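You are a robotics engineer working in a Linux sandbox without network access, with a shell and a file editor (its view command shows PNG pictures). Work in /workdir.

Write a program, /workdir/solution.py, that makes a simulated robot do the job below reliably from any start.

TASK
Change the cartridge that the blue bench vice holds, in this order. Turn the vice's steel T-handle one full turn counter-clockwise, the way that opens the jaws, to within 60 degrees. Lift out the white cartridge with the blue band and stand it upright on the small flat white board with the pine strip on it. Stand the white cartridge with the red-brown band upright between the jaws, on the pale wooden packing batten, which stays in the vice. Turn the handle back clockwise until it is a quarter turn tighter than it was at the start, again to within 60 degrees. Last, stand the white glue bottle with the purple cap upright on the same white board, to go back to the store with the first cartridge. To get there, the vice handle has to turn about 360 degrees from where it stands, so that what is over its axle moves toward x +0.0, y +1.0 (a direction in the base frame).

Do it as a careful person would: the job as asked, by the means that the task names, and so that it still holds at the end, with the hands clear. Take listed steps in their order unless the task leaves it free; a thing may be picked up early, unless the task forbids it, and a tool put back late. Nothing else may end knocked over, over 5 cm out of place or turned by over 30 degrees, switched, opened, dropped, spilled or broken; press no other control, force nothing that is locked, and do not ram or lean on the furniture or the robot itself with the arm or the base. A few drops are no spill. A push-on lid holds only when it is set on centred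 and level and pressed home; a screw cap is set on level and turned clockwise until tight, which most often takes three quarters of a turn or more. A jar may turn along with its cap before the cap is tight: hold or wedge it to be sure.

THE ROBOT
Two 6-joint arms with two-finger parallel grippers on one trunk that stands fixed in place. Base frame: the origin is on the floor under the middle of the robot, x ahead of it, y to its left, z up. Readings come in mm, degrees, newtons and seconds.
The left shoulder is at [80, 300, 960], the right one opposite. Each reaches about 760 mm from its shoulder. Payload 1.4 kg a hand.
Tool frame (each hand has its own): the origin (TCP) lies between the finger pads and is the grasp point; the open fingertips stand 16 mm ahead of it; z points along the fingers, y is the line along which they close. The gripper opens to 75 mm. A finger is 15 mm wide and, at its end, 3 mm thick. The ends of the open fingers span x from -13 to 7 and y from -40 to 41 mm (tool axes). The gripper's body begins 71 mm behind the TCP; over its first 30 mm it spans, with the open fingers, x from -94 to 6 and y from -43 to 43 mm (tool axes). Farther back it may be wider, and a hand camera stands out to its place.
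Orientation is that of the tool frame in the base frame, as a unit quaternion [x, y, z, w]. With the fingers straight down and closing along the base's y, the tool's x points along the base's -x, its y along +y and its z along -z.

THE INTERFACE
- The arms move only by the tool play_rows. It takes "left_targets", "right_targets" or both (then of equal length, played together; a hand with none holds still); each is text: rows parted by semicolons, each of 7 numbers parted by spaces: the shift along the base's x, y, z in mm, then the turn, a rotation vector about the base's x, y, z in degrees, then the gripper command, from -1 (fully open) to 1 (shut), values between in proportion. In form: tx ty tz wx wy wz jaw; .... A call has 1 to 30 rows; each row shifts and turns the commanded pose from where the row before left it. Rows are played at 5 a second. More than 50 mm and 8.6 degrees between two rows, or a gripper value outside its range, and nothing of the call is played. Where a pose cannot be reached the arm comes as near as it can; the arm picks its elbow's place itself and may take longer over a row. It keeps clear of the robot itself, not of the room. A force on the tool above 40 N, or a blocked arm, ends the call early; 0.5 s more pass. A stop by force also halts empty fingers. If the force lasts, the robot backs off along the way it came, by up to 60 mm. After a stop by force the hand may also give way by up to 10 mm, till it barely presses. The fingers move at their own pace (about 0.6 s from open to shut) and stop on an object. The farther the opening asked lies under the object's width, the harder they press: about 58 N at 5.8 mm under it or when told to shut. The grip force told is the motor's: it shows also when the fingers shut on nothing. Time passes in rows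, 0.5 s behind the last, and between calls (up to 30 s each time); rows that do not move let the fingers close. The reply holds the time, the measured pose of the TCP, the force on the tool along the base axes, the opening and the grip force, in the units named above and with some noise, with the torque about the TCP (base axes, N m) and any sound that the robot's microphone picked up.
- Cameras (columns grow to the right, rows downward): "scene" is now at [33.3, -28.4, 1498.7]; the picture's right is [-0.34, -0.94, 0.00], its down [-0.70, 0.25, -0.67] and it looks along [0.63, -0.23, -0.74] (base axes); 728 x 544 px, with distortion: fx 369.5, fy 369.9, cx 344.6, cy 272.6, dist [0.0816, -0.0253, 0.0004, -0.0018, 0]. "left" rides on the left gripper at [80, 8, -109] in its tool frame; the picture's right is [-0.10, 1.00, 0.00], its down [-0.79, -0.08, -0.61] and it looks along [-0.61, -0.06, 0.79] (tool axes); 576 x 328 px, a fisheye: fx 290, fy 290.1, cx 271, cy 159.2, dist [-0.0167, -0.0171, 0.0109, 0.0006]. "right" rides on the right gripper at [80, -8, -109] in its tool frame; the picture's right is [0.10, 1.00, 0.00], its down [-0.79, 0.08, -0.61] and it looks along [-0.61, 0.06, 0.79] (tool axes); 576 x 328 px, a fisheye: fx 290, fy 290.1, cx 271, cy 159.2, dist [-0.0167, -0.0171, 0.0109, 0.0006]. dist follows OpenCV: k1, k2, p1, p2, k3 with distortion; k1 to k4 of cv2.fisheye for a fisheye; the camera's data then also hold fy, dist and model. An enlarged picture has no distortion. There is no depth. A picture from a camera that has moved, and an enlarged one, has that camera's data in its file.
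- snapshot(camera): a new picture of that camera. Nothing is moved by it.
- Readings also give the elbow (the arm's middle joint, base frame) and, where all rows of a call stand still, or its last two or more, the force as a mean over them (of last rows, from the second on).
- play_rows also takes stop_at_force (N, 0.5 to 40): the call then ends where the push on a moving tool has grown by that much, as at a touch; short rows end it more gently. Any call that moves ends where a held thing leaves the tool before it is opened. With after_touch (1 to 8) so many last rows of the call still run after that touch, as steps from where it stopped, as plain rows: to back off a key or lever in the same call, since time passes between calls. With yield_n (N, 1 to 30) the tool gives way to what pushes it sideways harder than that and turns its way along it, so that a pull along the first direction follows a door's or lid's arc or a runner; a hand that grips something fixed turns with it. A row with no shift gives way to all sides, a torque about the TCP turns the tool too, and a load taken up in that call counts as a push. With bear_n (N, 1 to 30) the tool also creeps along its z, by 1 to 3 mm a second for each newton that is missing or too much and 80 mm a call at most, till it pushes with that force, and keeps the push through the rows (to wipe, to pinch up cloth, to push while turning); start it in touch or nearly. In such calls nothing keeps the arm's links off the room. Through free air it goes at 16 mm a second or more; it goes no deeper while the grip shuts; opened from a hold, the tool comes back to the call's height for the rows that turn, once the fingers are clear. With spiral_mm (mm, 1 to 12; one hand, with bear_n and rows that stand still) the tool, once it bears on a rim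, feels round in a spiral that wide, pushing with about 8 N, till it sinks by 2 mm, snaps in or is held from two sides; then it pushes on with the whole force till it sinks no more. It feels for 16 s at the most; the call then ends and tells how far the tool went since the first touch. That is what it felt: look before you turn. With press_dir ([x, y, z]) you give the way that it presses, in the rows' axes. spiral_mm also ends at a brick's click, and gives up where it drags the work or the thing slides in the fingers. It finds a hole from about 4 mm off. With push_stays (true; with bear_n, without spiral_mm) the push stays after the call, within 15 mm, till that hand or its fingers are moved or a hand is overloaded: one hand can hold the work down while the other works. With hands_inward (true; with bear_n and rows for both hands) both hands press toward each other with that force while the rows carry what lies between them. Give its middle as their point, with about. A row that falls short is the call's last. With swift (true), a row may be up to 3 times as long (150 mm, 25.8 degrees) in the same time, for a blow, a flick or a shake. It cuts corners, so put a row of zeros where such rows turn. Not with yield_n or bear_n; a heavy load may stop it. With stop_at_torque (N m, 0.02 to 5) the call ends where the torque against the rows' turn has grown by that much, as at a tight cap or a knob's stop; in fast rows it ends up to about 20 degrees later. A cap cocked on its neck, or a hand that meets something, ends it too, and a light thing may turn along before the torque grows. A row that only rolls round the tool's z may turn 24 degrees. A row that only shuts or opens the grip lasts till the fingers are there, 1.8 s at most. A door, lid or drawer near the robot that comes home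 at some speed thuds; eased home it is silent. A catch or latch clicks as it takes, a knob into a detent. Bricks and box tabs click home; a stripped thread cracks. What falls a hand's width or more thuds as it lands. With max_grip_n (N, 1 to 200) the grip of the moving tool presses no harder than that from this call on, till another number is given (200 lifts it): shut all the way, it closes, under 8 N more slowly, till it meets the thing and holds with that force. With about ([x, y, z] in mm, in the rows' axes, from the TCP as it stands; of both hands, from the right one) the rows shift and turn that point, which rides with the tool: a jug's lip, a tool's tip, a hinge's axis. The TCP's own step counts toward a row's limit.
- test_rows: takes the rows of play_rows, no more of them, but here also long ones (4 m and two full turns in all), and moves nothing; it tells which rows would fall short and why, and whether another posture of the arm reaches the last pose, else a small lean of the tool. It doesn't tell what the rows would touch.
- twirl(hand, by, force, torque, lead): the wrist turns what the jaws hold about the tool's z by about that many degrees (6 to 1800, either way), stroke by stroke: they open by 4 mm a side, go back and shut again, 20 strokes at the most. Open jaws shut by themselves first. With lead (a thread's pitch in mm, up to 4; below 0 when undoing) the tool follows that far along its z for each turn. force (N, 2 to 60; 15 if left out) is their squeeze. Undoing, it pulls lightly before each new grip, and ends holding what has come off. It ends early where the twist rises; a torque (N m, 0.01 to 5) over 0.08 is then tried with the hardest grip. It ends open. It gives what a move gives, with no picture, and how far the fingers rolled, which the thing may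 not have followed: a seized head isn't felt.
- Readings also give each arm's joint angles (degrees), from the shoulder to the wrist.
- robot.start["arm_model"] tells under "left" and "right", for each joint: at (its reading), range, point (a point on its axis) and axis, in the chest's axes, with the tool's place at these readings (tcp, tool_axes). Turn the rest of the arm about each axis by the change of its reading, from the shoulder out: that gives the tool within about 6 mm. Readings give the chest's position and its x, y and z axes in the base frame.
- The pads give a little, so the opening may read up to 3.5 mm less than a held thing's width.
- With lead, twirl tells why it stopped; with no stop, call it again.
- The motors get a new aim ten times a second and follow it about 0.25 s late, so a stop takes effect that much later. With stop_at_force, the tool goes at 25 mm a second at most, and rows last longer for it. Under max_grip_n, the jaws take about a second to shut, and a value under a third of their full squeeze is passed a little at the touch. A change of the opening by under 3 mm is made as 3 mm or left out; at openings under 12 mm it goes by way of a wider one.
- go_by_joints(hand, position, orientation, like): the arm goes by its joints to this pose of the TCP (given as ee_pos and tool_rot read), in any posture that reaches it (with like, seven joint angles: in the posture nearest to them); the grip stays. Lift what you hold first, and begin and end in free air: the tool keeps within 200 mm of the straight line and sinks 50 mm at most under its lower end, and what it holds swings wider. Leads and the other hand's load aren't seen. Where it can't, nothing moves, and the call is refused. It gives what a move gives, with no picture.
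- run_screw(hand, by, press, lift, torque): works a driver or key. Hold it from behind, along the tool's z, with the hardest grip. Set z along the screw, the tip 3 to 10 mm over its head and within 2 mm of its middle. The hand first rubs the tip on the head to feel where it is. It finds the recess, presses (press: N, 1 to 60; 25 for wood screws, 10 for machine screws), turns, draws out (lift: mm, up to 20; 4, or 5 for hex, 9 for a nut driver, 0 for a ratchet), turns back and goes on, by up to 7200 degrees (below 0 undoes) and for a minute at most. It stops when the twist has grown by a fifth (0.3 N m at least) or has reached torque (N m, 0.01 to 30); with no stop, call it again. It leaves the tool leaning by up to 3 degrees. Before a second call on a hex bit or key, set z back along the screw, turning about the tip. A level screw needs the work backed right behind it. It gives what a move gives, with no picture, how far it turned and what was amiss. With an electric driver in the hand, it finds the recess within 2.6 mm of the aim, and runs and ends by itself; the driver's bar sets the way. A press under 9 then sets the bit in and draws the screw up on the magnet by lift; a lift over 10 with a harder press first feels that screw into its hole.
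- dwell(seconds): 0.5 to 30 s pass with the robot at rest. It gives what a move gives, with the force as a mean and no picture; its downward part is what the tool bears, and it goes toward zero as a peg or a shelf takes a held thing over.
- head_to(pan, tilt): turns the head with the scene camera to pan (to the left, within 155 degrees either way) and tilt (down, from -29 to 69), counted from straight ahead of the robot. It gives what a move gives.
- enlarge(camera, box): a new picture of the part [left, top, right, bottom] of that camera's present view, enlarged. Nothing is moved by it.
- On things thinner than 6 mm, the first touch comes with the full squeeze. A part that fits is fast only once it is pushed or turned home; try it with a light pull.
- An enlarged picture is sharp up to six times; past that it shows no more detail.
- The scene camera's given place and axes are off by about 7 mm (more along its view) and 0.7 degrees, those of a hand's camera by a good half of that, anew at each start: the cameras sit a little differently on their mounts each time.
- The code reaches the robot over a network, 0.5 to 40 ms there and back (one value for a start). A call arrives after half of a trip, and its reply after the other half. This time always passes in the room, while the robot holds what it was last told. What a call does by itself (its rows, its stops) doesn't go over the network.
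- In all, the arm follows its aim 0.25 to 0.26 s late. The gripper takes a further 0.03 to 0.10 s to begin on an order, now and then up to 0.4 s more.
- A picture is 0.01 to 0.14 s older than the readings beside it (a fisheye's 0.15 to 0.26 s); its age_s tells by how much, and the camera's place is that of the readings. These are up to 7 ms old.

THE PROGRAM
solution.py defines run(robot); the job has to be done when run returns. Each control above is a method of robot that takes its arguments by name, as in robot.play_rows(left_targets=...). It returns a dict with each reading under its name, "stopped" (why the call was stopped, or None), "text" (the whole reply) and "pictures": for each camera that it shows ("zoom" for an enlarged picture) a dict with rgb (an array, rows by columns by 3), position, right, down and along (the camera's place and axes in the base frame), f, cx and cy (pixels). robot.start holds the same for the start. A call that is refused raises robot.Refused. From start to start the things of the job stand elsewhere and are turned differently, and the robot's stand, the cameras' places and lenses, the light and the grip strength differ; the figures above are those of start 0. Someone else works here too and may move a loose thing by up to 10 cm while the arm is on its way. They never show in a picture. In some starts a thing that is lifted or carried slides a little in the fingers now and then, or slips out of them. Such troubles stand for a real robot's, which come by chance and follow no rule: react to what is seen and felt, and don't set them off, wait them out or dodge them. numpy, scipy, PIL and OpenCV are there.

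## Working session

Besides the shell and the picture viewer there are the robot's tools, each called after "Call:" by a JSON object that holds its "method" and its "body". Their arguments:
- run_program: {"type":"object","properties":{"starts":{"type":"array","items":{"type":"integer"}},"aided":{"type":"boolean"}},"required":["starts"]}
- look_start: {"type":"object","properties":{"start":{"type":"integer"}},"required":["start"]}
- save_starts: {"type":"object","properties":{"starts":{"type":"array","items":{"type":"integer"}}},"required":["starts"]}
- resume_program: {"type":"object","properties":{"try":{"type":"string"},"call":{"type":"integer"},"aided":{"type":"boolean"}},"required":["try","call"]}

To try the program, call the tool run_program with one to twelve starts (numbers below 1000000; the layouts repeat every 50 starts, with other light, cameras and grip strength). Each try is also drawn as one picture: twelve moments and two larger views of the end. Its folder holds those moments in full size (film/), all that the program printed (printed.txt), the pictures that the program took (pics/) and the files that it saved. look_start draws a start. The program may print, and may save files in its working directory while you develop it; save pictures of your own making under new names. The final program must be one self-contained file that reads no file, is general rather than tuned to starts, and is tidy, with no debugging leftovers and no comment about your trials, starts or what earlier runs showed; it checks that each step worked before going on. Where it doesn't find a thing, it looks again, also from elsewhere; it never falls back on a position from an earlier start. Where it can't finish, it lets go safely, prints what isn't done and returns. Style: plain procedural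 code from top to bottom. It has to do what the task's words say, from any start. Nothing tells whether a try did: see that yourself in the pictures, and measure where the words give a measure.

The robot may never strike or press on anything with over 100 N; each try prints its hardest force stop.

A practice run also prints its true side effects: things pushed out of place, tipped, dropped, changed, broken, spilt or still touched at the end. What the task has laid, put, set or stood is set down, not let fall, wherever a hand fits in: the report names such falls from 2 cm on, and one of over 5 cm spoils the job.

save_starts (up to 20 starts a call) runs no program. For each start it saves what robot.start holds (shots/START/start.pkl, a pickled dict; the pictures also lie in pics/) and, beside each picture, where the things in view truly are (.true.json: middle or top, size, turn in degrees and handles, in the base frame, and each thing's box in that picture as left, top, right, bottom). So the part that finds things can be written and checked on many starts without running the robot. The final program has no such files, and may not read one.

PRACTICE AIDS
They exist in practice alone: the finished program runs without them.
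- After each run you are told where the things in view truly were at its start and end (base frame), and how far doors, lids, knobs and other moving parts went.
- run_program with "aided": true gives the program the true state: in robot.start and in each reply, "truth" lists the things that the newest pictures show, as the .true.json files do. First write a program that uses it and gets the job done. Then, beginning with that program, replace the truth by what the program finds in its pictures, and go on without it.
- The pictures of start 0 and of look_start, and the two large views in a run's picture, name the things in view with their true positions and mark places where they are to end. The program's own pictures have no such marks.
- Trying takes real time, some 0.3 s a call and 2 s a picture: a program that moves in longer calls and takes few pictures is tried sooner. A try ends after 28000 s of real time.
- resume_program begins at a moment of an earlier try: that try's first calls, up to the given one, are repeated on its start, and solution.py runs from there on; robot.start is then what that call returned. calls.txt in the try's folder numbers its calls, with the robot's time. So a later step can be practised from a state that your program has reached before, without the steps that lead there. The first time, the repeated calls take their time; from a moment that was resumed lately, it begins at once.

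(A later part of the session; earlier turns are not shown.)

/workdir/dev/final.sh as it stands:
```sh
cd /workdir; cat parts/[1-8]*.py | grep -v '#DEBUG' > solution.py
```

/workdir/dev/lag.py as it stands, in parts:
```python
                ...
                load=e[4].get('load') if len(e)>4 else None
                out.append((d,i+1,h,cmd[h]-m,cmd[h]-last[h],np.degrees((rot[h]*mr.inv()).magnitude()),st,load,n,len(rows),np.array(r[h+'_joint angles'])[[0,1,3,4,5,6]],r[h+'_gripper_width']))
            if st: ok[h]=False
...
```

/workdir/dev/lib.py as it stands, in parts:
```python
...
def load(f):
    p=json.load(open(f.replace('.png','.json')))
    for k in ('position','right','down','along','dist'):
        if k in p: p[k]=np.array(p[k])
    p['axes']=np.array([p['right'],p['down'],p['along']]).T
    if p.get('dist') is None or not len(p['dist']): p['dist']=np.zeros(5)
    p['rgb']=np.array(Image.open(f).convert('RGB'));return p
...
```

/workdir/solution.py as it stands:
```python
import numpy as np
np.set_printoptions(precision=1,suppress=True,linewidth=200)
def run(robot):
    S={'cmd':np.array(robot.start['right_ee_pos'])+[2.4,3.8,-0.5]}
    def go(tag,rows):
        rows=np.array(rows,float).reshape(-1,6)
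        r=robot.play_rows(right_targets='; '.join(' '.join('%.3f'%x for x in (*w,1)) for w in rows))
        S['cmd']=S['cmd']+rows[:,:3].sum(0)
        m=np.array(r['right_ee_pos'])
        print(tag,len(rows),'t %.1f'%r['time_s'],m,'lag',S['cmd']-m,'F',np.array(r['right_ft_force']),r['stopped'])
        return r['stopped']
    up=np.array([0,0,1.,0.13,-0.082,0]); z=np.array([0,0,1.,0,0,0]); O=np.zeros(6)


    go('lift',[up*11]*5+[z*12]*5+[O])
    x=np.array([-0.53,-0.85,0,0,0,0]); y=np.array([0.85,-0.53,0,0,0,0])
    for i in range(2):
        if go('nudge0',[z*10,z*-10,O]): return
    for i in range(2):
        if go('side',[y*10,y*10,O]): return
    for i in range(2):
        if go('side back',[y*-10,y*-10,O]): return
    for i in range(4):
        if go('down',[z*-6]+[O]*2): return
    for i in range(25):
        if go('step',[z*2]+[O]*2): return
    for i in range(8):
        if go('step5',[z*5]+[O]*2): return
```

Call:
{"method": "resume_program", "body": {"try": "034_start40", "call": 159}}

```text
start 40: the program ran to its end; ended at 282 s after 2 calls; force stops 0; side effects: adhesive is still touched; adhesive does not stay where it was left; picture: runs/037_start40/film.png
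truly, at the start (base frame, mm): vice handle middle [538.0, -183.0, 777.0], turned to 720.0 degrees (shut 0.0, open 4900.0); silicone cartridge middle [637.0, -55.0, 940.0], turned 45.0 degrees; cleated board middle [725.0, 151.0, 868.0], turned 135.0 degrees; adhesive cartridge middle [440.0, 259.0, 977.0], turned 42.0 degrees; pale batten middle [652.0, -70.0, 808.0], turned 45.0 degrees; glue bottle middle [575.0, 293.0, 947.0], turned 30.0 degrees; vice jaw middle [623.0, -98.0, 813.0], slid to 6.0 (shut -2.0, open 55.0); pine cleat middle [725.0, 151.0, 886.0], turned 135.0 degrees
truly, at the end (base frame, mm): vice handle middle [536.0, -186.0, 777.0], turned to 363.9 degrees (shut 0.0, open 4900.0); silicone cartridge middle [681.0, 108.0, 995.0], turned 82.0 degrees; cleated board middle [725.0, 151.0, 868.0], turned 135.0 degrees; adhesive cartridge middle [435.0, 252.0, 1002.0], turned 42.0 degrees; pale batten middle [652.0, -70.0, 808.0], turned 45.0 degrees; glue bottle middle [575.0, 293.0, 947.0], turned 30.0 degrees; left cleat screw middle [676.0, 201.0, 884.0], slid to 26.0 (shut -1.0, open 27.0); pine cleat middle [725.0, 151.0, 886.0], turned 135.0 degrees; front right carcass screw middle [756.0, 444.0, 1023.0], slid to 0.0 (shut -1.0, open 23.0); back right carcass screw middle [883.0, 317.0, 1023.0], slid to 0.0 (shut -1.0, open 23.0)
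truly, parts that move: vice handle turns from 0 (shut) to 4900 (open) degrees: 720 at the start, 363.9 to 720 on the way, 363.9 at the end; vice jaw slides from -2 (shut) to 55 (open) mm: 6 at the start, 6 to 6 on the way, 6 at the end; left cleat screw slides from -1 (shut) to 27 (open) mm: 26 at the start, 26 to 26 on the way, 26 at the end; back right carcass screw slides from -1 (shut) to 23 (open) mm: 0 at the start, 0 to 0 on the way, 0 at the end; front right carcass screw slides from -1 (shut) to 23 (open) mm: 0 at the start, 0 to 0 on the way, 0 at the end
lift 11 t 280.4 [ 432.9  277.8 1120.2] lag [ 0.6  3.2 56.2] F [ -6.5 -11.7  -9.4] None
nudge0 3 t 282.1 [ 431.2  276.6 1085.5] lag [ 2.3  4.4 90.9] F [ 0.4  1.1 -1.5] stopped in row 3 (right hand): the arm was blocked; the commanded pose is now the measured one
```

```bash
cd /workdir; python3 - <<'E'
s=open('solution.py').read()
s=s[:s.index("    go('lift'")]+'''
    go('lift',[up*11]*5+[z*12]*5+[O])
    x=np.array([-0.53,-0.85,0,0,0,0]); y=np.array([0.85,-0.53,0,0,0,0])
    if go('up20',[z*20]+[O]*8): return
    if go('side',[y*10,y*10]+[O]*8): return
    if go('side back',[y*-10,y*-10]+[O]*8): return
    if go('side nudge',[y*10,y*10,z*10,z*-10,O]): return
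    if go('side back nudge',[y*-10,y*-10,z*10,z*-10,O]): return
    if go('big nudge',[z*25,z*-25,O]): return
    if go('side wag',[y*10,y*-10,O]): return
    for i in range(5):
        if go('down',[z*-6]+[O]*2): return
    for i in range(20):
        if go('step',[z*2]+[O]*2): return
    for i in range(8):
        if go('step5',[z*5]+[O]*2): return
'''
open('solution.py','w').write(s)
E
```

```text
(no output)
```

Call:
{"method": "resume_program", "body": {"try": "034_start40", "call": 159}}

```text
start 40: the program ran to its end; ended at 288 s after 4 calls; force stops 0; side effects: adhesive is still touched; adhesive does not stay where it was left; picture: runs/038_start40/film.png
truly, at the start (base frame, mm): vice handle middle [538.0, -183.0, 777.0], turned to 720.0 degrees (shut 0.0, open 4900.0); silicone cartridge middle [637.0, -55.0, 940.0], turned 45.0 degrees; cleated board middle [725.0, 151.0, 868.0], turned 135.0 degrees; adhesive cartridge middle [440.0, 259.0, 977.0], turned 42.0 degrees; pale batten middle [652.0, -70.0, 808.0], turned 45.0 degrees; glue bottle middle [575.0, 293.0, 947.0], turned 30.0 degrees; vice jaw middle [623.0, -98.0, 813.0], slid to 6.0 (shut -2.0, open 55.0); pine cleat middle [725.0, 151.0, 886.0], turned 135.0 degrees
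truly, at the end (base frame, mm): vice handle middle [536.0, -186.0, 777.0], turned to 363.9 degrees (shut 0.0, open 4900.0); silicone cartridge middle [681.0, 108.0, 995.0], turned 82.0 degrees; cleated board middle [725.0, 151.0, 868.0], turned 135.0 degrees; adhesive cartridge middle [435.0, 255.0, 1019.0], turned 43.0 degrees; pale batten middle [652.0, -70.0, 808.0], turned 45.0 degrees; glue bottle middle [575.0, 293.0, 947.0], turned 30.0 degrees; left cleat screw middle [676.0, 201.0, 884.0], slid to 26.0 (shut -1.0, open 27.0); pine cleat middle [725.0, 151.0, 886.0], turned 135.0 degrees; front right carcass screw middle [756.0, 444.0, 1023.0], slid to 0.0 (shut -1.0, open 23.0); back right carcass screw middle [883.0, 317.0, 1023.0], slid to 0.0 (shut -1.0, open 23.0)
truly, parts that move: vice handle turns from 0 (shut) to 4900 (open) degrees: 720 at the start, 363.9 to 720 on the way, 363.9 at the end; vice jaw slides from -2 (shut) to 55 (open) mm: 6 at the start, 6 to 6 on the way, 6 at the end; left cleat screw slides from -1 (shut) to 27 (open) mm: 26 at the start, 26 to 26 on the way, 26 at the end; back right carcass screw slides from -1 (shut) to 23 (open) mm: 0 at the start, 0 to 0 on the way, 0 at the end; front right carcass screw slides from -1 (shut) to 23 (open) mm: 0 at the start, 0 to 0 on the way, 0 at the end
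lift 11 t 280.4 [ 432.9  277.8 1120.2] lag [ 0.6  3.2 56.2] F [ -6.5 -11.7  -9.4] None
up20 9 t 282.7 [ 433.4  280.2 1141.7] lag [ 0.1  0.8 54.7] F [-3.7 -6.  -7. ] None
side 10 t 285.3 [ 448.1  270.1 1140.3] lag [ 2.4  0.3 56.1] F [-5.4 -6.4 -7.2] None
side back 10 t 288.3 [ 431.8  278.4 1103.2] lag [ 1.7  2.6 93.2] F [ 0.5  0.7 -1.2] stopped in row 10 (right hand): the arm was blocked; the commanded pose is now the measured one
```

```bash
cd /workdir; python3 - <<'E'
s=open('solution.py').read()
s=s[:s.index("    go('lift'")]+'''
    go('lift',[up*11]*5+[z*15]*6+[O])
    for i in range(8):
        if go('down',[z*-5]+[O]*6): return
    for i in range(3):
        if go('step5',[z*5]+[O]*6): return
    for i in range(20):
        if go('step',[z*1.5]+[O]*6): return
    for i in range(8):
        if go('step5',[z*5]+[O]*6): return
'''
open('solution.py','w').write(s)
E
```

```text
(no output)
```

Call:
{"method": "resume_program", "body": {"try": "034_start40", "call": 159}}

```text
start 40: the program ran to its end; ended at 283 s after 2 calls; force stops 0; side effects: adhesive is still touched; adhesive does not stay where it was left; picture: runs/039_start40/film.png
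truly, at the start (base frame, mm): vice handle middle [538.0, -183.0, 777.0], turned to 720.0 degrees (shut 0.0, open 4900.0); silicone cartridge middle [637.0, -55.0, 940.0], turned 45.0 degrees; cleated board middle [725.0, 151.0, 868.0], turned 135.0 degrees; adhesive cartridge middle [440.0, 259.0, 977.0], turned 42.0 degrees; pale batten middle [652.0, -70.0, 808.0], turned 45.0 degrees; glue bottle middle [575.0, 293.0, 947.0], turned 30.0 degrees; vice jaw middle [623.0, -98.0, 813.0], slid to 6.0 (shut -2.0, open 55.0); pine cleat middle [725.0, 151.0, 886.0], turned 135.0 degrees
truly, at the end (base frame, mm): vice handle middle [536.0, -186.0, 777.0], turned to 363.9 degrees (shut 0.0, open 4900.0); silicone cartridge middle [681.0, 108.0, 995.0], turned 82.0 degrees; cleated board middle [725.0, 151.0, 868.0], turned 135.0 degrees; adhesive cartridge middle [436.0, 255.0, 1026.0], turned 42.0 degrees; pale batten middle [652.0, -70.0, 808.0], turned 45.0 degrees; glue bottle middle [575.0, 293.0, 947.0], turned 30.0 degrees; pine cleat middle [725.0, 151.0, 886.0], turned 135.0 degrees; front right carcass screw middle [756.0, 444.0, 1023.0], slid to 0.0 (shut -1.0, open 23.0); back right carcass screw middle [883.0, 317.0, 1023.0], slid to 0.0 (shut -1.0, open 23.0)
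truly, parts that move: vice handle turns from 0 (shut) to 4900 (open) degrees: 720 at the start, 363.9 to 720 on the way, 363.9 at the end; vice jaw slides from -2 (shut) to 55 (open) mm: 6 at the start, 6 to 6 on the way, 6 at the end; left cleat screw slides from -1 (shut) to 27 (open) mm: 26 at the start, 26 to 26 on the way, 26 at the end; back right carcass screw slides from -1 (shut) to 23 (open) mm: 0 at the start, 0 to 0 on the way, 0 at the end; front right carcass screw slides from -1 (shut) to 23 (open) mm: 0 at the start, 0 to 0 on the way, 0 at the end
lift 12 t 280.6 [ 433.9  279.7 1151.7] lag [-0.4  1.3 54.7] F [-4.5 -8.2 -8.2] None
down 7 t 283.1 [ 432.6  278.3 1109.9] lag [ 0.9  2.7 91.5] F [ 0.6  1.4 -1.5] stopped in row 7 (right hand): the arm was blocked; the commanded pose is now the measured one
```

```bash
cd /workdir; cat > solution.py <<'E'
import numpy as np
from scipy.spatial.transform import Rotation as R
np.set_printoptions(precision=1,suppress=True,linewidth=200)
def run(robot):
    S={'r':robot.start}
    def go(rows):
        rows=np.array(rows,float).reshape(-1,6)
        S['r']=robot.play_rows(right_targets='; '.join(' '.join('%.3f'%x for x in (*w,1)) for w in rows))
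        return S['r']['stopped']
    P=lambda:np.array(S['r']['right_ee_pos']); Q=lambda:R.from_quat(S['r']['right_tool_rot'])
    up=np.array([0,0,1.,0.13,-0.082,0]); z=np.array([0,0,1.,0,0,0]); O=np.zeros(6); y=np.array([0.85,-0.53,0,0,0,0])
    q0=Q(); go([up*11]*5+[z*15]*7); p0=P()
    def prep():
        for _ in range(3):
            d=np.r_[p0-P(),(q0*Q().inv()).as_rotvec(degrees=True)]
            if not go([d/3]*3+[z*-12]*2+[z*12]*2) and np.linalg.norm(p0-P())<8: return
        print('prep failed')
    T={'up20 8O':[z*20]+[O]*8,'dn20 8O':[z*-20]+[O]*8,'dn5':[z*-5],'dn5 O':[z*-5,O],'nudge':[z*10,z*-10],'nudge O':[z*10,z*-10,O],'side':[y*10,y*10],'side 8O':[y*10,y*10]+[O]*8,
       'dn3 6O':[z*-3]+[O]*6,'dn1 6O':[z*-1]+[O]*6,'up1':[z*1],'up5 6O':[z*5]+[O]*6,'dn20':[z*-20],'dip':[z*-10,z*10],'dip O':[z*-10,z*10,O],'bignudge':[z*20,z*-20],'side2':[y*2],'wag':[y*6,y*-6]}
    for k,rows in T.items():
        res=[]
        for n in range(3):
            prep(); a=P(); st=go(rows); res.append('B' if st else str(P()-a)+' F%.0f'%np.linalg.norm(S['r']['right_ft_force']))
        print(k,res)
E
```

```text
(no output)
```

Call:
{"method": "resume_program", "body": {"try": "034_start40", "call": 159}}

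```text
start 40: the program ran to its end; ended at 554 s after 151 calls; force stops 0; side effects: adhesive is still touched; adhesive does not stay where it was left; picture: runs/040_start40/film.png
truly, at the start (base frame, mm): vice handle middle [538.0, -183.0, 777.0], turned to 720.0 degrees (shut 0.0, open 4900.0); silicone cartridge middle [637.0, -55.0, 940.0], turned 45.0 degrees; cleated board middle [725.0, 151.0, 868.0], turned 135.0 degrees; adhesive cartridge middle [440.0, 259.0, 977.0], turned 42.0 degrees; pale batten middle [652.0, -70.0, 808.0], turned 45.0 degrees; glue bottle middle [575.0, 293.0, 947.0], turned 30.0 degrees; vice jaw middle [623.0, -98.0, 813.0], slid to 6.0 (shut -2.0, open 55.0); pine cleat middle [725.0, 151.0, 886.0], turned 135.0 degrees
truly, at the end (base frame, mm): vice handle middle [536.0, -186.0, 777.0], turned to 363.9 degrees (shut 0.0, open 4900.0); silicone cartridge middle [681.0, 108.0, 995.0], turned 82.0 degrees; cleated board middle [725.0, 151.0, 868.0], turned 135.0 degrees; adhesive cartridge middle [436.0, 259.0, 1038.0], turned 43.0 degrees; pale batten middle [652.0, -70.0, 808.0], turned 45.0 degrees; glue bottle middle [575.0, 293.0, 947.0], turned 30.0 degrees; front right carcass screw middle [756.0, 444.0, 1023.0], slid to 0.0 (shut -1.0, open 23.0); pine cleat middle [725.0, 151.0, 886.0], turned 135.0 degrees; back right carcass screw middle [883.0, 317.0, 1023.0], slid to 0.0 (shut -1.0, open 23.0)
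truly, parts that move: vice handle turns from 0 (shut) to 4900 (open) degrees: 720 at the start, 363.9 to 720 on the way, 363.9 at the end; vice jaw slides from -2 (shut) to 55 (open) mm: 6 at the start, 6 to 6 on the way, 6 at the end; left cleat screw slides from -1 (shut) to 27 (open) mm: 26 at the start, 26 to 26 on the way, 26 at the end; back right carcass screw slides from -1 (shut) to 23 (open) mm: 0 at the start, 0 to 0 on the way, 0 at the end; front right carcass screw slides from -1 (shut) to 23 (open) mm: 0 at the start, 0 to 0 on the way, 0 at the end
up20 8O ['[ 1.5  1.9 10.4] F12', 'B', 'B']
dn20 8O ['B', '[  2.9   6.  -57.7] F17', 'B']
dn5 ['B', 'B', 'B']
dn5 O ['B', 'B', 'B']
nudge ['B', '[  3.4   6.4 -32.3] F16', '[  2.6   5.3 -25.8] F17']
nudge O ['[  2.9   4.8 -26.2] F16', 'B', '[  3.7   5.2 -36.8] F18']
side ['B', '[ 17.7  -7.7 -19.4] F17', '[ 14.3 -10.   -3.5] F19']
side 8O ['[15.3 -8.  -9.3] F13', '[16.3 -8.8 -9.1] F12', '[15.6 -9.  -8.7] F8']
dn3 6O ['B', 'B', 'B']
dn1 6O ['B', 'B', '[ 0.4  0.5 -7.4] F6']
up1 ['[ 0.4  0.8 -8.7] F12', '[ 0.3  0.2 -7.6] F12', '[ 0.6  1.2 -9.4] F11']
prep failed
up5 6O ['[ 0.8  1.  -9.3] F13', '[  1.7   2.3 -10.4] F10', '[ 0.9  1.3 -7.5] F12']
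dn20 ['B', '[  3.2   5.5 -60.8] F15', 'B']
prep failed
dip ['[  1.4   0.7 -15.7] F21', '[  0.9   2.3 -16.8] F14', '[  0.2   1.7 -10.9] F22']
dip O ['B', '[  0.1   0.5 -10.6] F9', '[  1.    1.6 -15.5] F9']
bignudge ['[  4.4   7.1 -42.5] F21', '[  5.1   5.  -35.6] F18', '[  4.4   7.2 -37.2] F21']
side2 ['[ 1.6  0.5 -9.5] F9', '[ 1.2  1.2 -9.8] F14', 'B']
wag ['[  1.7   1.3 -10.6] F12', '[ 0.3  0.  -5.8] F11', 'B']
```

```bash
cd /workdir; sed -i "s/r\[h+'_gripper_width'\]))/r[h+'_gripper_width'],np.array(r[h+'_ft_force']),np.array(r[h+'_ft_torque']),rows))/" dev/lag.py; python3 dev/lag.py >/dev/null; python3 - <<'E'
import pickle,numpy as np
import matplotlib; 
E
python3 - <<'E'
import pickle,numpy as np
np.set_printoptions(precision=1,suppress=True,linewidth=220)
out=pickle.load(open('dev/lag.pkl','rb'))
ld=[o for o in out if o[7] and not o[6] and np.hypot(*o[3][:2])<12 and o[3][2]>25 and np.abs(o[14][:,:6]).sum()>0]
lag=np.array([np.linalg.norm(o[3]) for o in ld]);F=np.array([np.linalg.norm(o[12]) for o in ld])
print('rows lag, cols F')
eF=[0,2,3,4,5,6,7,8,10,12,30]
print('    ',eF)
for a in range(25,80,5): print(a,np.histogram(F[(lag>=a)&(lag<a+5)],eF)[0])
for o in sorted(ld,key=lambda o:np.linalg.norm(o[12])/np.linalg.norm(o[3]))[:15]: print(o[0][5:],o[1],o[2],o[3],'%.1f'%o[5],o[7],o[8],o[10],o[12],o[13]*10,o[14][:,:3].sum(0))
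E
```

```text
rows lag, cols F
     [0, 2, 3, 4, 5, 6, 7, 8, 10, 12, 30]
25 [13  4  2  2  1  0  0  1  0  0]
30 [18 11  1  1  0  2  1  0  0  0]
35 [16 20 12  5  3  2  5  2  1  0]
40 [ 5 12 11  6 10  5  0  2  0  0]
45 [6 7 3 2 7 7 2 3 1 0]
50 [ 7 14 11  6  2  7  3  3  1  0]
55 [1 0 1 5 4 3 2 3 0 1]
60 [0 0 0 0 3 1 4 1 2 1]
65 [0 0 0 0 1 4 3 2 0 1]
70 [0 0 0 0 0 1 3 2 0 0]
75 [0 0 0 0 0 0 0 1 0 0]
032_start127 156 left [ 7.3 -3.5 25.7] 5.1 red 5 [46.8 51.8 58.3 -3.7 89.7  0.6] [-0.4  0.   0.2] [ 2.6  0.9 -0.1] [-0.7  0.5 -4.3]
024_start27 92 right [ 4.7  2.4 35.7] 5.6 blue 14 [18.9 34.7 61.5  7.1 86.9  3.9] [ 0.2  0.3 -0.5] [-0.1 -0.3  0.6] [135.4 108.1  36.1]
032_start81 209 right [ 3.6 -1.4 52.4] 4.8 red 6 [ 29.4  33.1  80.7 -25.8  91.2   2.8] [-0.7  0.  -0.8] [-0.5  0.6  0.1] [11.  -4.1  0.7]
027_start118 99 right [11.6  1.3 32.1] 5.4 blue 7 [-2.1 14.8 88.6  8.6 91.3 -2.5] [-0.3 -0.1 -0.7] [ 0.   0.1 -0.7] [ -0.2   3.2 -17.7]
027_start121 221 right [ 7.5 -0.1 48.7] 7.4 red 5 [ 20.3  35.3  96.8 -43.4  78.6   2.9] [ 1.1  0.  -0.4] [ 0.7  0.7 -0.1] [ 0.2 -1.4 -3.6]
032_start188 109 left [ 8.1  7.4 28.9] 4.9 blue 9 [-42.5   0.7 111.5   0.6  89.3   1.3] [ 0.5 -0.2 -0.5] [ 0.1 -0.1  0.3] [  1.1  15.7 -39. ]
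030_start38 100 left [ 7.6  8.1 28.2] 5.0 blue 7 [-42.3  -4.3 107.8   9.1  90.    2.7] [-0.7  0.2 -0.1] [ 0.2  0.5 -0.3] [ -2.   -0.3 -15.3]
030_start138 136 left [ 8.2  7.7 26.5] 5.0 blue 6 [-42.1 -12.6 114.9  11.2 100.6   6.8] [ 0.4  0.5 -0.3] [-0.2  0.1 -0.3] [  2.7   0.3 -12.7]
027_start121 217 right [ 5.5  4.4 48. ] 7.6 red 5 [ 25.8  31.4 103.4 -46.1  84.3   2.4] [ 0.6 -0.1 -1.1] [-0.3  0.   0.2] [-1.5 -0.3 -1.9]
027_start106 99 right [10.5  0.7 36.5] 5.4 blue 5 [21.5 39.4 66.4  0.2 98.9  2.9] [ 0.5  0.1 -0.9] [ 0.1  0.1 -0.2] [-0.2 -0.4 -5. ]
024_start25 157 right [ 8.9  3.5 49.9] 7.6 red 7 [ 33.5  28.  101.5 -34.5 100.9   2.1] [ 0.   0.3 -1.4] [-0.1 -0.1 -0.3] [ 15.1 -13.5  -1. ]
027_start121 216 right [ 5.3  4.9 47.6] 7.8 red 12 [ 25.5  31.4 102.6 -45.1  83.6   2.6] [ 0.   0.3 -1.4] [ 0.  -0.1  0.1] [  2.1   3.9 -61.5]
034_start46 160 left [ 7.7 -3.8 54.7] 9.4 red 5 [ 49.5  38.5  86.  -28.5 114.9   0.4] [ 0.4  0.1 -1.6] [1.4 2.5 0.3] [ 0.1 -0.   2.3]
034_start46 159 left [ 7.2 -5.2 53. ] 9.4 red 5 [ 49.5  38.5  85.5 -27.1 115.2   0.1] [-0.8  0.5 -1.3] [1.8 1.7 0.3] [ 1.1 -0.9  5.7]
027_start102 193 right [ 4.4  0.2 51.7] 4.7 red 6 [ 15.5  40.5  83.9 -31.4  79.6   1.4] [ 0.3  0.3 -1.5] [ 0.1  0.2 -0.4] [  1.5  -0.4 -11.9]Traceback (most recent call last):
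  File "<stdin>", line 2, in <module>
ModuleNotFoundError: No module named 'matplotlib'
```

```bash
cd /workdir; cat > solution.py <<'E'
import numpy as np
from scipy.spatial.transform import Rotation as R
np.set_printoptions(precision=1,suppress=True,linewidth=200)
H='left'
def run(robot):
    S={'r':robot.start}
    def go(tag,rows,**k):
        rows=np.array(rows,float).reshape(-1,6); a=P()
        S['r']=robot.play_rows(**{H+'_targets':'; '.join(' '.join('%.3f'%x for x in (*w,1)) for w in rows)},**k)
        print(tag,P()-a,np.array(S['r'][H+'_ft_force']),'B' if S['r']['stopped'] else '')
        return S['r']['stopped']
    P=lambda:np.array(S['r'][H+'_ee_pos'])
    z=np.array([0,0,1.,0,0,0]); O=np.zeros(6)
    go('up',[z*15]*4+[O])
    for rows in ([z*10,z*-10,O],[z*-3],[z*-3,O],[z*10,z*-10,O,O],[z*10,z*-10,O,O,O],[z*-3]+[O]*3,[z*-3]+[O]*8,[z*-3]+[O]*8,[z*3]+[O]*8,[z*3]+[O]*8):
        if go(str([w[2] for w in np.array(rows).tolist()]),rows): return
        go('   rest',[O]); go('   rest',[O])
E
```

```text
(no output)
```

Call:
{"method": "resume_program", "body": {"try": "034_start40", "call": 100}}

```text
start 40: the program ran to its end; ended at 210 s after 31 calls; force stops 0; side effects: silicone is still touched; picture: runs/041_start40/film.png
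truly, at the start (base frame, mm): vice handle middle [538.0, -183.0, 777.0], turned to 720.0 degrees (shut 0.0, open 4900.0); silicone cartridge middle [637.0, -55.0, 940.0], turned 45.0 degrees; cleated board middle [725.0, 151.0, 868.0], turned 135.0 degrees; adhesive cartridge middle [440.0, 259.0, 977.0], turned 42.0 degrees; pale batten middle [652.0, -70.0, 808.0], turned 45.0 degrees; glue bottle middle [575.0, 293.0, 947.0], turned 30.0 degrees; vice jaw middle [623.0, -98.0, 813.0], slid to 6.0 (shut -2.0, open 55.0); pine cleat middle [725.0, 151.0, 886.0], turned 135.0 degrees
truly, at the end (base frame, mm): vice handle middle [536.0, -186.0, 777.0], turned to 363.9 degrees (shut 0.0, open 4900.0); silicone cartridge middle [673.0, 97.0, 1087.0], turned 82.0 degrees; cleated board middle [725.0, 151.0, 868.0], turned 135.0 degrees; adhesive cartridge middle [440.0, 259.0, 977.0], turned 42.0 degrees; pale batten middle [652.0, -70.0, 808.0], turned 45.0 degrees; glue bottle middle [575.0, 293.0, 947.0], turned 30.0 degrees; pine cleat middle [725.0, 151.0, 886.0], turned 135.0 degrees; worktop end piece middle [938.0, 10.0, 914.0], turned 45.0 degrees; vice jaw middle [621.0, -101.0, 813.0], slid to 2.0 (shut -2.0, open 55.0)
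truly, parts that move: vice handle turns from 0 (shut) to 4900 (open) degrees: 720 at the start, 363.9 to 720 on the way, 363.9 at the end; vice jaw slides from -2 (shut) to 55 (open) mm: 6 at the start, 2 to 6 on the way, 2 at the end; back right carcass screw slides from -1 (shut) to 23 (open) mm: 0 at the start, 0 to 0 on the way, 0 at the end
up [-2.   3.1 79. ] [-7.   3.  -6.2] 
[10.0, -10.0, 0.0] [  3.8  -2.1 -15.8] [ 6.  -3.  -1.2] 
   rest [ 0.   0.  -0.1] [ 5.8 -3.  -0.4] 
   rest [0. 0. 0.] [ 5.4 -3.9 -2. ] 
[-3.0] [ 0.9 -0.4 -6.5] [12.7 -5.8  2.3] 
   rest [ 0.1  0.1 -0.5] [ 8.  -4.1  0.4] 
   rest [0.  0.  0.1] [ 8.4 -3.3 -0.8] 
[-3.0, 0.0] [-0.2  0.1 -0.9] [ 8.1 -3.3 -0.6] 
   rest [ 0.   0.  -0.1] [ 7.4 -4.   0.5] 
   rest [0. 0. 0.] [ 6.5 -3.2 -0.4] 
[10.0, -10.0, 0.0, 0.0] [ 0.4 -0.2  0.6] [ 6.8 -3.4  0.1] 
   rest [ 0.   0.  -0.1] [ 6.6 -3.3 -0.2] 
   rest [0. 0. 0.] [ 7.4 -3.2 -0.9] 
[10.0, -10.0, 0.0, 0.0, 0.0] [0.1 0.7 4.2] [ 6.4 -2.7  0.3] 
   rest [ 0.   0.1 -0.1] [ 6.  -2.4 -0.5] 
   rest [0. 0. 0.] [ 6.3 -2.7 -1.6] 
[-3.0, 0.0, 0.0, 0.0] [ 0.2 -0.1 -8.4] [ 7.  -3.6 -1.7] 
   rest [0.  0.1 0. ] [ 6.8 -3.  -0.8] 
   rest [0. 0. 0.] [ 5.7 -3.6 -0.8] 
[-3.0, 0.0, 0.0, 0.0, 0.0, 0.0, 0.0, 0.0, 0.0] [ 0.  -0.4 -5.1] [ 7.6 -3.  -0.5] 
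   rest [0. 0. 0.] [ 7.4 -4.1 -0.3] 
   rest [0. 0. 0.] [ 7.5 -3.  -0.3] 
[-3.0, 0.0, 0.0, 0.0, 0.0, 0.0, 0.0, 0.0, 0.0] [-0.7 -0.2 -2.6] [ 8.2 -2.9  0.1] 
   rest [0. 0. 0.] [ 7.4 -3.5 -0.3] 
   rest [0. 0. 0.] [ 8.8 -3.3 -0.2] 
[3.0, 0.0, 0.0, 0.0, 0.0, 0.0, 0.0, 0.0, 0.0] [0.  0.4 0.5] [ 0.9 -1.4 -4.8] 
   rest [0.  0.1 0.2] [ 1.8 -1.  -4.3] 
   rest [0.  0.  0.1] [ 1.8 -0.3 -4. ] 
[3.0, 0.0, 0.0, 0.0, 0.0, 0.0, 0.0, 0.0, 0.0] [-0.3 -0.2  7.2] [-3.1  0.3 -6.8] 
   rest [-0.1 -0.1  0.1] [ 0.1  0.5 -4.9] 
   rest [0. 0. 0.] [ 0.8 -0.2 -3.5]
```

```bash
cd /workdir; python3 - <<'E'
s=open('solution.py').read()
s=s[:s.index("    for rows in")]+'''
    for rows in [[z*10,z*-10,O],[z*-3]+[O]*6,[z*-3]+[O]*6]+[[z*0.7]+[O]*6]*14+[[z*-0.7]+[O]*6]*14:
        if go(str([w[2] for w in np.array(rows).tolist()][:2]),rows): return
'''
open('solution.py','w').write(s)
E
```

```text
(no output)
```

Call:
{"method": "resume_program", "body": {"try": "034_start40", "call": 100}}

```text
start 40: the program ran to its end; ended at 238 s after 32 calls; force stops 0; side effects: silicone is still touched; picture: runs/042_start40/film.png
truly, at the start (base frame, mm): vice handle middle [538.0, -183.0, 777.0], turned to 720.0 degrees (shut 0.0, open 4900.0); silicone cartridge middle [637.0, -55.0, 940.0], turned 45.0 degrees; cleated board middle [725.0, 151.0, 868.0], turned 135.0 degrees; adhesive cartridge middle [440.0, 259.0, 977.0], turned 42.0 degrees; pale batten middle [652.0, -70.0, 808.0], turned 45.0 degrees; glue bottle middle [575.0, 293.0, 947.0], turned 30.0 degrees; vice jaw middle [623.0, -98.0, 813.0], slid to 6.0 (shut -2.0, open 55.0); pine cleat middle [725.0, 151.0, 886.0], turned 135.0 degrees
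truly, at the end (base frame, mm): vice handle middle [536.0, -186.0, 777.0], turned to 363.9 degrees (shut 0.0, open 4900.0); silicone cartridge middle [672.0, 97.0, 1088.0], turned 83.0 degrees; cleated board middle [725.0, 151.0, 868.0], turned 135.0 degrees; adhesive cartridge middle [440.0, 259.0, 977.0], turned 42.0 degrees; pale batten middle [652.0, -70.0, 808.0], turned 45.0 degrees; glue bottle middle [575.0, 293.0, 947.0], turned 30.0 degrees; pine cleat middle [725.0, 151.0, 886.0], turned 135.0 degrees; back right carcass screw middle [883.0, 317.0, 1023.0], slid to 0.0 (shut -1.0, open 23.0); front right carcass screw middle [756.0, 444.0, 1023.0], slid to 0.0 (shut -1.0, open 23.0); worktop end piece middle [938.0, 10.0, 914.0], turned 45.0 degrees; vice jaw middle [621.0, -101.0, 813.0], slid to 2.0 (shut -2.0, open 55.0)
truly, parts that move: vice handle turns from 0 (shut) to 4900 (open) degrees: 720 at the start, 363.9 to 720 on the way, 363.9 at the end; vice jaw slides from -2 (shut) to 55 (open) mm: 6 at the start, 2 to 6 on the way, 2 at the end; back right carcass screw slides from -1 (shut) to 23 (open) mm: 0 at the start, 0 to 0 on the way, 0 at the end; front right carcass screw slides from -1 (shut) to 23 (open) mm: 0 at the start, 0 to 0 on the way, 0 at the end
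up [-2.   3.1 79. ] [-7.   3.  -6.2] 
[10.0, -10.0] [  3.8  -2.1 -15.8] [ 6.  -3.  -1.2] 
[-3.0, 0.0] [ 1.  -0.5 -7.3] [ 7.3 -3.4 -0.1] 
[-3.0, 0.0] [ 0.6  0.  -2. ] [ 8.3 -3.7 -0.4] 
[0.7, 0.0] [0. 0. 0.] [ 7.2 -3.9 -0.4] 
[0.7, 0.0] [0.  0.2 0.2] [ 5.2 -3.5 -2.5] 
[0.7, 0.0] [0.  0.1 0.1] [ 4.2 -1.8 -2. ] 
[0.7, 0.0] [-0.3  0.3  0.3] [ 0.9 -1.1 -4.8] 
[0.7, 0.0] [0.  0.  0.2] [ 1.4 -0.4 -5.2] 
[0.7, 0.0] [0.  0.1 1.7] [-2.   0.  -6.7] 
[0.7, 0.0] [0.  0.1 0.3] [-1.4  0.5 -5.3] 
[0.7, 0.0] [0. 0. 2.] [-2.3  0.5 -5.9] 
[0.7, 0.0] [-0.1  0.1  0.3] [-1.6  0.  -5.7] 
[0.7, 0.0] [-0.2  0.3  0.4] [-8.   3.2 -8.5] 
[0.7, 0.0] [-0.3  0.1  3. ] [-2.5  1.3 -6.1] 
[0.7, 0.0] [-0.1  0.   0.9] [-3.3  2.2 -6.2] 
[0.7, 0.0] [-0.7  0.   5.1] [-4.5  2.4 -7.1] 
[0.7, 0.0] [-0.2  0.4  3.1] [-5.6  2.4 -6.2] 
[-0.7, 0.0] [0.  0.  0.2] [-4.2  2.2 -6. ] 
[-0.7, 0.0] [0.  0.1 0.1] [ 0.2  0.1 -3.3] 
[-0.7, 0.0] [-0.1 -0.4 -0.1] [-0.3  1.  -3.5] 
[-0.7, 0.0] [ 0.   0.1 -2.4] [ 4.4 -1.7 -0.4] 
[-0.7, 0.0] [ 0.  -0.4 -3.9] [ 6.3 -3.1  0.6] 
[-0.7, 0.0] [0. 0. 0.] [ 6.1 -2.5  0.2] 
[-0.7, 0.0] [ 0.4  0.4 -1.4] [ 6.  -2.8  0. ] 
[-0.7, 0.0] [ 0.  -0.6 -2.3] [ 6.1 -2.8 -0.2] 
[-0.7, 0.0] [ 0.7  0.1 -3.6] [ 0.5  0.3 -4.3] 
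[-0.7, 0.0] [0.  0.1 0.1] [ 5.2 -2.1 -1.4] 
[-0.7, 0.0] [ 0.1  0.  -0.4] [ 7.9 -3.6  0.3] 
[-0.7, 0.0] [-0.3  0.1 -1. ] [ 7.5 -2.9  0.8] 
[-0.7, 0.0] [ 0.2 -0.2 -1.8] [ 6.7 -3.5 -0.1] 
[-0.7, 0.0] [-0.1  0.2 -2.1] [ 7.1 -2.8 -0.3]
```

```bash
cd /workdir; cat > solution.py <<'E'
import numpy as np
from scipy.spatial.transform import Rotation as R
np.set_printoptions(precision=1,suppress=True,linewidth=200)
H='right'
def run(robot):
    S={'r':robot.start,'cmd':np.array(robot.start['right_ee_pos'])+[2.4,3.8,-0.5]}
    def go(tag,rows,**k):
        rows=np.array(rows,float).reshape(-1,6); a=P(); S['cmd']=S['cmd']+rows[:,:3].sum(0)
        S['r']=robot.play_rows(**{H+'_targets':'; '.join(' '.join('%.3f'%x for x in (*w,1)) for w in rows)},**k)
        F=np.array(S['r'][H+'_ft_force'])
        if tag: print(tag,P()-a,'lag %.1f'%np.linalg.norm(S['cmd']-P()),F,'%.1f'%np.linalg.norm(F),'B' if S['r']['stopped'] else '')
        if S['r']['stopped']: S['cmd']=a
        return S['r']['stopped']
    P=lambda:np.array(S['r'][H+'_ee_pos']); Q=lambda:R.from_quat(S['r']['right_tool_rot'])
    up=np.array([0,0,1.,0.13,-0.082,0]);z=np.array([0,0,1.,0,0,0]); O=np.zeros(6)
    q0=Q(); go('lift',[up*11]*5+[z*12]*6+[z*6,z*3,z*2,z*2,z*1,z,O]); p0=P()
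    for n in range(5):
        go('top',[z]*8+[O]*2)
        for i in range(25):
            if go('  dn',[z*-0.4]+[O]*4): break
        d=np.r_[p0-P(),(q0*Q().inv()).as_rotvec(degrees=True)]
        go('again',[d/8]*8+[z*3,z*3,z*2,z*2,z*1,z,O])
E
```

```text
(no output)
```

Call:
{"method": "resume_program", "body": {"try": "034_start40", "call": 159}}

```text
start 40: the program ran to its end; ended at 337 s after 26 calls; force stops 0; side effects: adhesive is still touched; picture: runs/043_start40/film.png
truly, at the start (base frame, mm): vice handle middle [538.0, -183.0, 777.0], turned to 720.0 degrees (shut 0.0, open 4900.0); silicone cartridge middle [637.0, -55.0, 940.0], turned 45.0 degrees; cleated board middle [725.0, 151.0, 868.0], turned 135.0 degrees; adhesive cartridge middle [440.0, 259.0, 977.0], turned 42.0 degrees; pale batten middle [652.0, -70.0, 808.0], turned 45.0 degrees; glue bottle middle [575.0, 293.0, 947.0], turned 30.0 degrees; vice jaw middle [623.0, -98.0, 813.0], slid to 6.0 (shut -2.0, open 55.0); pine cleat middle [725.0, 151.0, 886.0], turned 135.0 degrees
truly, at the end (base frame, mm): vice handle middle [536.0, -186.0, 777.0], turned to 363.9 degrees (shut 0.0, open 4900.0); silicone cartridge middle [681.0, 108.0, 995.0], turned 82.0 degrees; cleated board middle [725.0, 151.0, 868.0], turned 135.0 degrees; adhesive cartridge middle [444.0, 267.0, 1052.0], turned 42.0 degrees; pale batten middle [652.0, -70.0, 808.0], turned 45.0 degrees; glue bottle middle [575.0, 293.0, 947.0], turned 30.0 degrees; front right carcass screw middle [756.0, 444.0, 1023.0], slid to 0.0 (shut -1.0, open 23.0); pine cleat middle [725.0, 151.0, 886.0], turned 135.0 degrees; back right carcass screw middle [883.0, 317.0, 1023.0], slid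 to 0.0 (shut -1.0, open 23.0)
truly, parts that move: vice handle turns from 0 (shut) to 4900 (open) degrees: 720 at the start, 363.9 to 720 on the way, 363.9 at the end; vice jaw slides from -2 (shut) to 55 (open) mm: 6 at the start, 6 to 6 on the way, 6 at the end; left cleat screw slides from -1 (shut) to 27 (open) mm: 26 at the start, 26 to 26 on the way, 26 at the end; back right carcass screw slides from -1 (shut) to 23 (open) mm: 0 at the start, 0 to 0 on the way, 0 at the end; front right carcass screw slides from -1 (shut) to 23 (open) mm: 0 at the start, 0 to 0 on the way, 0 at the end
lift [ 2.3  3.2 85. ] lag 56.5 [-4.6 -8.3 -8.3] 12.6 
top [0.8 0.9 8.8] lag 55.7 [-4.2 -6.4 -7.6] 10.8 
  dn [ -1.9  -1.8 -35.9] lag 91.2 [ 0.4  1.6 -1. ] 1.9 B
again [ 3.5  4.4 27.1] lag 47.9 [-4.  -6.6 -6.6] 10.2 
top [-0.1  0.   7.5] lag 48.4 [-5.3 -8.9 -6.9] 12.4 
  dn [0.  0.  0.1] lag 47.9 [-5.5 -8.6 -7.6] 12.7 
  dn [-0.3  0.3  0. ] lag 47.5 [-3.9 -6.4 -6.6] 10.0 
  dn [0.  0.1 0. ] lag 47.1 [-4.  -5.9 -5.8] 9.2 
  dn [ 0.   0.  -0.1] lag 46.8 [-2.7 -6.4 -6. ] 9.2 
  dn [ -1.4  -2.2 -35.8] lag 82.2 [-0.2  0.9 -1.8] 2.0 B
again [ 2.5  2.2 22.2] lag 54.0 [-3.5 -6.8 -7.6] 10.8 
top [ 0.7 -0.1 13.2] lag 48.8 [-5.  -9.  -8.1] 13.1 
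  dn [-0.3  0.2 -0.3] lag 48.7 [-4.7 -7.  -7.2] 11.1 
  dn [ -1.7  -2.5 -35.3] lag 83.5 [ 0.4  0.9 -2. ] 2.2 B
again [ 2.6  3.4 18.1] lag 57.8 [-3.4 -6.3 -6.9] 9.9 
top [-1.3 -0.3 14.5] lag 51.3 [ -8.5 -13.9 -10. ] 19.1 
  dn [ 0.8 -0.2  0.3] lag 50.6 [-3.9 -9.  -7.6] 12.4 
  dn [0.  0.  0.1] lag 50.1 [-5.4 -7.7 -7.5] 12.0 
  dn [0.  0.  0.1] lag 49.6 [-4.2 -7.4 -6.5] 10.7 
  dn [ -2.3  -1.7 -39.5] lag 88.6 [ 1.1  1.5 -1. ] 2.1 B
again [ 2.3  1.5 36. ] lag 50.5 [-4.8 -7.2 -7.6] 11.5 
top [0.1 0.2 7.7] lag 50.8 [-5.4 -8.1 -8.4] 12.9 
  dn [0.  0.  0.1] lag 50.3 [-4.5 -8.4 -7.6] 12.2 
  dn [-0.1  0.1  0. ] lag 49.9 [-4.  -7.  -6.6] 10.4 
  dn [ -1.6  -1.6 -36.1] lag 85.5 [ 1.1  1.  -0.8] 1.7 B
again [ 1.5  2.1 19.6] lag 55.8 [-3.7 -6.2 -6.5] 9.7
```

```bash
cd /workdir; sed -i "s/np.array(r\[h+'_ft_torque'\]),rows))/np.array(r[h+'_ft_torque']),rows,e[4]['offset'][h] if len(e)>4 and 'offset' in e[4] else np.zeros(3)))/" dev/lag.py; python3 dev/lag.py >/dev/null; python3 - <<'E'
import pickle,numpy as np
np.set_printoptions(precision=1,suppress=True,linewidth=220)
out=pickle.load(open('dev/lag.pkl','rb'))
ld=[o for o in out if o[7] and not o[6] and np.hypot(*o[3][:2])<16 and o[3][2]>25 and np.abs(o[14][:,:6]).sum()>0]
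lag=np.array([np.linalg.norm(o[3]+o[15]) for o in ld]);F=np.array([np.linalg.norm(o[12]) for o in ld])
eF=[0,2,3,4,5,6,7,8,10,12,30]
print('    ',eF)
for a in range(25,110,5): print(a,np.histogram(F[(lag>=a)&(lag<a+5)],eF)[0])
for o in sorted([o for o in ld if np.linalg.norm(o[12])<7],key=lambda o:-np.linalg.norm(o[3]+o[15]))[:22]: print(o[0][5:],o[1],o[2],o[3],o[15],'%.0f'%np.linalg.norm(o[3]+o[15]),'%.1f'%o[5],o[7],o[8],o[10],o[12],o[14][:,:3].sum(0))
for o in out:
    if 'blocked' in o[6] and o[7]: print('B',o[0][5:],o[1],o[2],o[3],o[15])
E
```

```text
     [0, 2, 3, 4, 5, 6, 7, 8, 10, 12, 30]
25 [1 2 2 0 0 0 0 0 0 0]
30 [9 5 4 0 0 1 2 1 1 0]
35 [20 20  6  4  2  3  1  3  0  0]
40 [29 26 12  6  8  3  3  9  0  2]
45 [13 28 12  9 10 10  5  3  0  0]
50 [10 16  8  4  2 10  5  3  1  1]
55 [11  8  9  5  8  4  4  2  4  1]
60 [2 7 3 4 5 3 3 4 0 0]
65 [5 8 3 2 4 2 2 1 0 0]
70 [3 3 5 3 1 1 0 1 0 0]
75 [0 1 1 1 2 2 0 0 0 0]
80 [0 0 0 0 1 1 1 3 0 0]
85 [0 0 0 0 0 2 1 3 0 0]
90 [0 0 0 0 0 0 3 0 0 0]
95 [0 0 0 0 0 0 1 0 0 0]
100 [0 0 0 0 0 0 0 0 0 1]
105 [0 0 0 0 0 0 0 0 0 0]
024_start25 165 right [ 8.   3.  72.9] [-3.8  7.6 16.1] 90 9.3 red 11 [ 21.9  35.6  92.9 -33.1  89.1   1.1] [ 1.   1.4 -6.4] [ 6.6  1.5 78.1]
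032_start81 205 right [ 0.4 -3.2 67.4] [-8.9 14.4 19.1] 88 6.4 red 5 [ 30.6  33.   82.7 -25.5  92.6   2.6] [ 4.6  2.7 -3. ] [-2.3 -2.8  0.9]
027_start102 179 right [-0.4 -2.  62.4] [-12.5   4.5  21.4] 85 5.7 red 21 [ 29.   24.6  91.9 -22.9  92.8   2.9] [ 4.2  2.6 -1.6] [ 206.6 -321.1   -0.6]
032_start81 119 right [ 0.9 -0.8 66.7] [ 2.4 13.8 12.5] 80 7.8 blue 14 [ 20.9  49.3  56.  -10.9  90.9   2.6] [ 4.6  1.2 -4.1] [  0.4  -0.6 128.4]
027_start102 184 right [ 0.7 -2.3 58.2] [-12.2  -0.6  20.9] 80 5.0 red 5 [ 28.3  24.5  92.4 -25.   92.4   2.4] [ 1.9  1.1 -3.4] [ 4.7 -3.6 -0.3]
024_start65 198 right [ 0.8  3.6 67.2] [-5.8  1.7 10.8] 78 9.3 red 18 [ 27.9  26.9  89.8 -21.5  91.9   3.5] [ 4.1  2.  -3.7] [ 136.4 -286.5   -0.9]
024_start65 199 right [ 1.6  3.1 67. ] [-5.8  1.7 10.8] 78 9.0 red 5 [ 27.8  26.5  91.4 -22.7  91.8   3.5] [ 5.2  2.7 -3.5] [-1.8 -1.8 -4. ]
027_start102 92 right [ 0.7  2.1 61.4] [-9.   4.8 15.7] 78 7.1 blue 14 [19.2 39.4 65.3 -1.8 90.7  1.6] [-1.6  0.  -6.6] [  3.8   1.4 123.1]
032_start81 120 right [ 0.1 -0.2 63.9] [ 2.4 13.8 12.5] 78 7.9 blue 5 [20.8 48.2 55.4 -9.1 90.9  2.6] [ 3.4  0.9 -3.9] [-3.5 -1.6  7.9]
027_start102 185 right [ 1.9 -1.3 53.8] [-12.2  -0.6  20.9] 75 4.5 red 5 [ 28.3  24.5  92.2 -24.7  92.4   2.4] [ 1.5  1.6 -1.6] [ 1.4  0.6 -3.9]
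027_start102 192 right [ 4.7 -0.4 53.8] [-12.2  -0.6  20.9] 75 4.6 red 12 [ 15.7  39.5  83.4 -30.   79.8   1.5] [-2.3 -0.4 -2.4] [ 47.7 -48.    2. ]
034_start46 281 left [ 7.5 -3.8 48.6] [ 13.7 -18.6  18.7] 74 5.6 bottle 12 [27.6 48.5 52.4 17.4 91.6 -1. ] [ 1.2  0.  -4.6] [ 4.7 -6.8 90.4]
024_start25 167 right [ 6.3  2.6 57. ] [-3.8  7.6 16.1] 74 8.6 red 7 [ 22.   34.8  92.7 -33.4  89.2   1. ] [ 3.4  1.6 -2.2] [ -0.9   0.7 -15.7]
032_start81 212 right [ 7.8  1.4 54.3] [-0.2 10.2 17.5] 73 4.8 red 7 [ 27.4  40.2  85.9 -36.2  89.7   2.9] [-1.5 -0.3 -3. ] [ 14.3 -13.5  -0.8]
027_start102 193 right [ 4.4  0.2 51.7] [-12.2  -0.6  20.9] 73 4.7 red 6 [ 15.5  40.5  83.9 -31.4  79.6   1.4] [ 0.3  0.3 -1.5] [  1.5  -0.4 -11.9]
027_start102 191 right [ 4.9  1.4 51.1] [-12.2  -0.6  20.9] 72 4.5 red 8 [ 22.6  33.1  93.8 -34.   86.5   2.1] [-1.9 -0.2 -2.9] [ 21.2 -19.5   1.4]
027_start121 112 right [ 2.7  2.7 66.1] [-20.    4.6   3.8] 72 8.1 blue 14 [ 19.   39.1  74.8 -17.8  90.9   1.2] [ 0.2  0.  -6.9] [  2.4   0.8 125.4]
027_start102 187 right [ 3.4 -0.4 50.5] [-12.2  -0.6  20.9] 72 4.5 red 5 [ 28.3  25.   91.8 -24.   92.4   2.3] [ 0.3  0.5 -2. ] [ 1.   0.8 -3.9]
032_start81 213 right [ 7.1  0.4 53.1] [-0.2 10.2 17.5] 72 4.8 red 5 [ 27.3  40.3  84.8 -35.4  89.2   2.8] [-1.1 -1.2 -3.5] [1.  0.4 2.5]
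034_start46 108 right [ 4.7 -0.6 57.2] [ 17.7 -11.9   9.6] 72 7.1 blue 12 [13.2 33.8 62.  17.5 89.4  0.9] [ 3.8  0.8 -4.4] [ 2.1  1.2 98.2]
027_start102 186 right [ 3.  -0.5 50. ] [-12.2  -0.6  20.9] 71 4.3 red 5 [ 28.3  24.6  91.9 -24.2  92.4   2.3] [-0.1 -0.3 -2.5] [ 1.2  0.9 -4.2]
032_start81 210 right [ 4.4 -0.4 52.9] [-0.2 10.2 17.5] 71 4.6 red 5 [ 29.3  34.3  80.9 -26.1  91.1   2.9] [ 0.5  0.9 -2.5] [  3.6   2.  -12.7]
B 024_start65 137 left [  14.5 -107.5   89.3] [-18.7  -3.4  24.1]
B 024_start73 100 right [ 1.1  2.8 87.5] [-6.  -2.4 21.7]
B 034_start40 161 right [ 2.5  2.8 98. ] [-19.    7.3  36.4]
B 034_start41 144 left [92.  -0.2 89.1] [ -1.7 -17.9  26.1]
```

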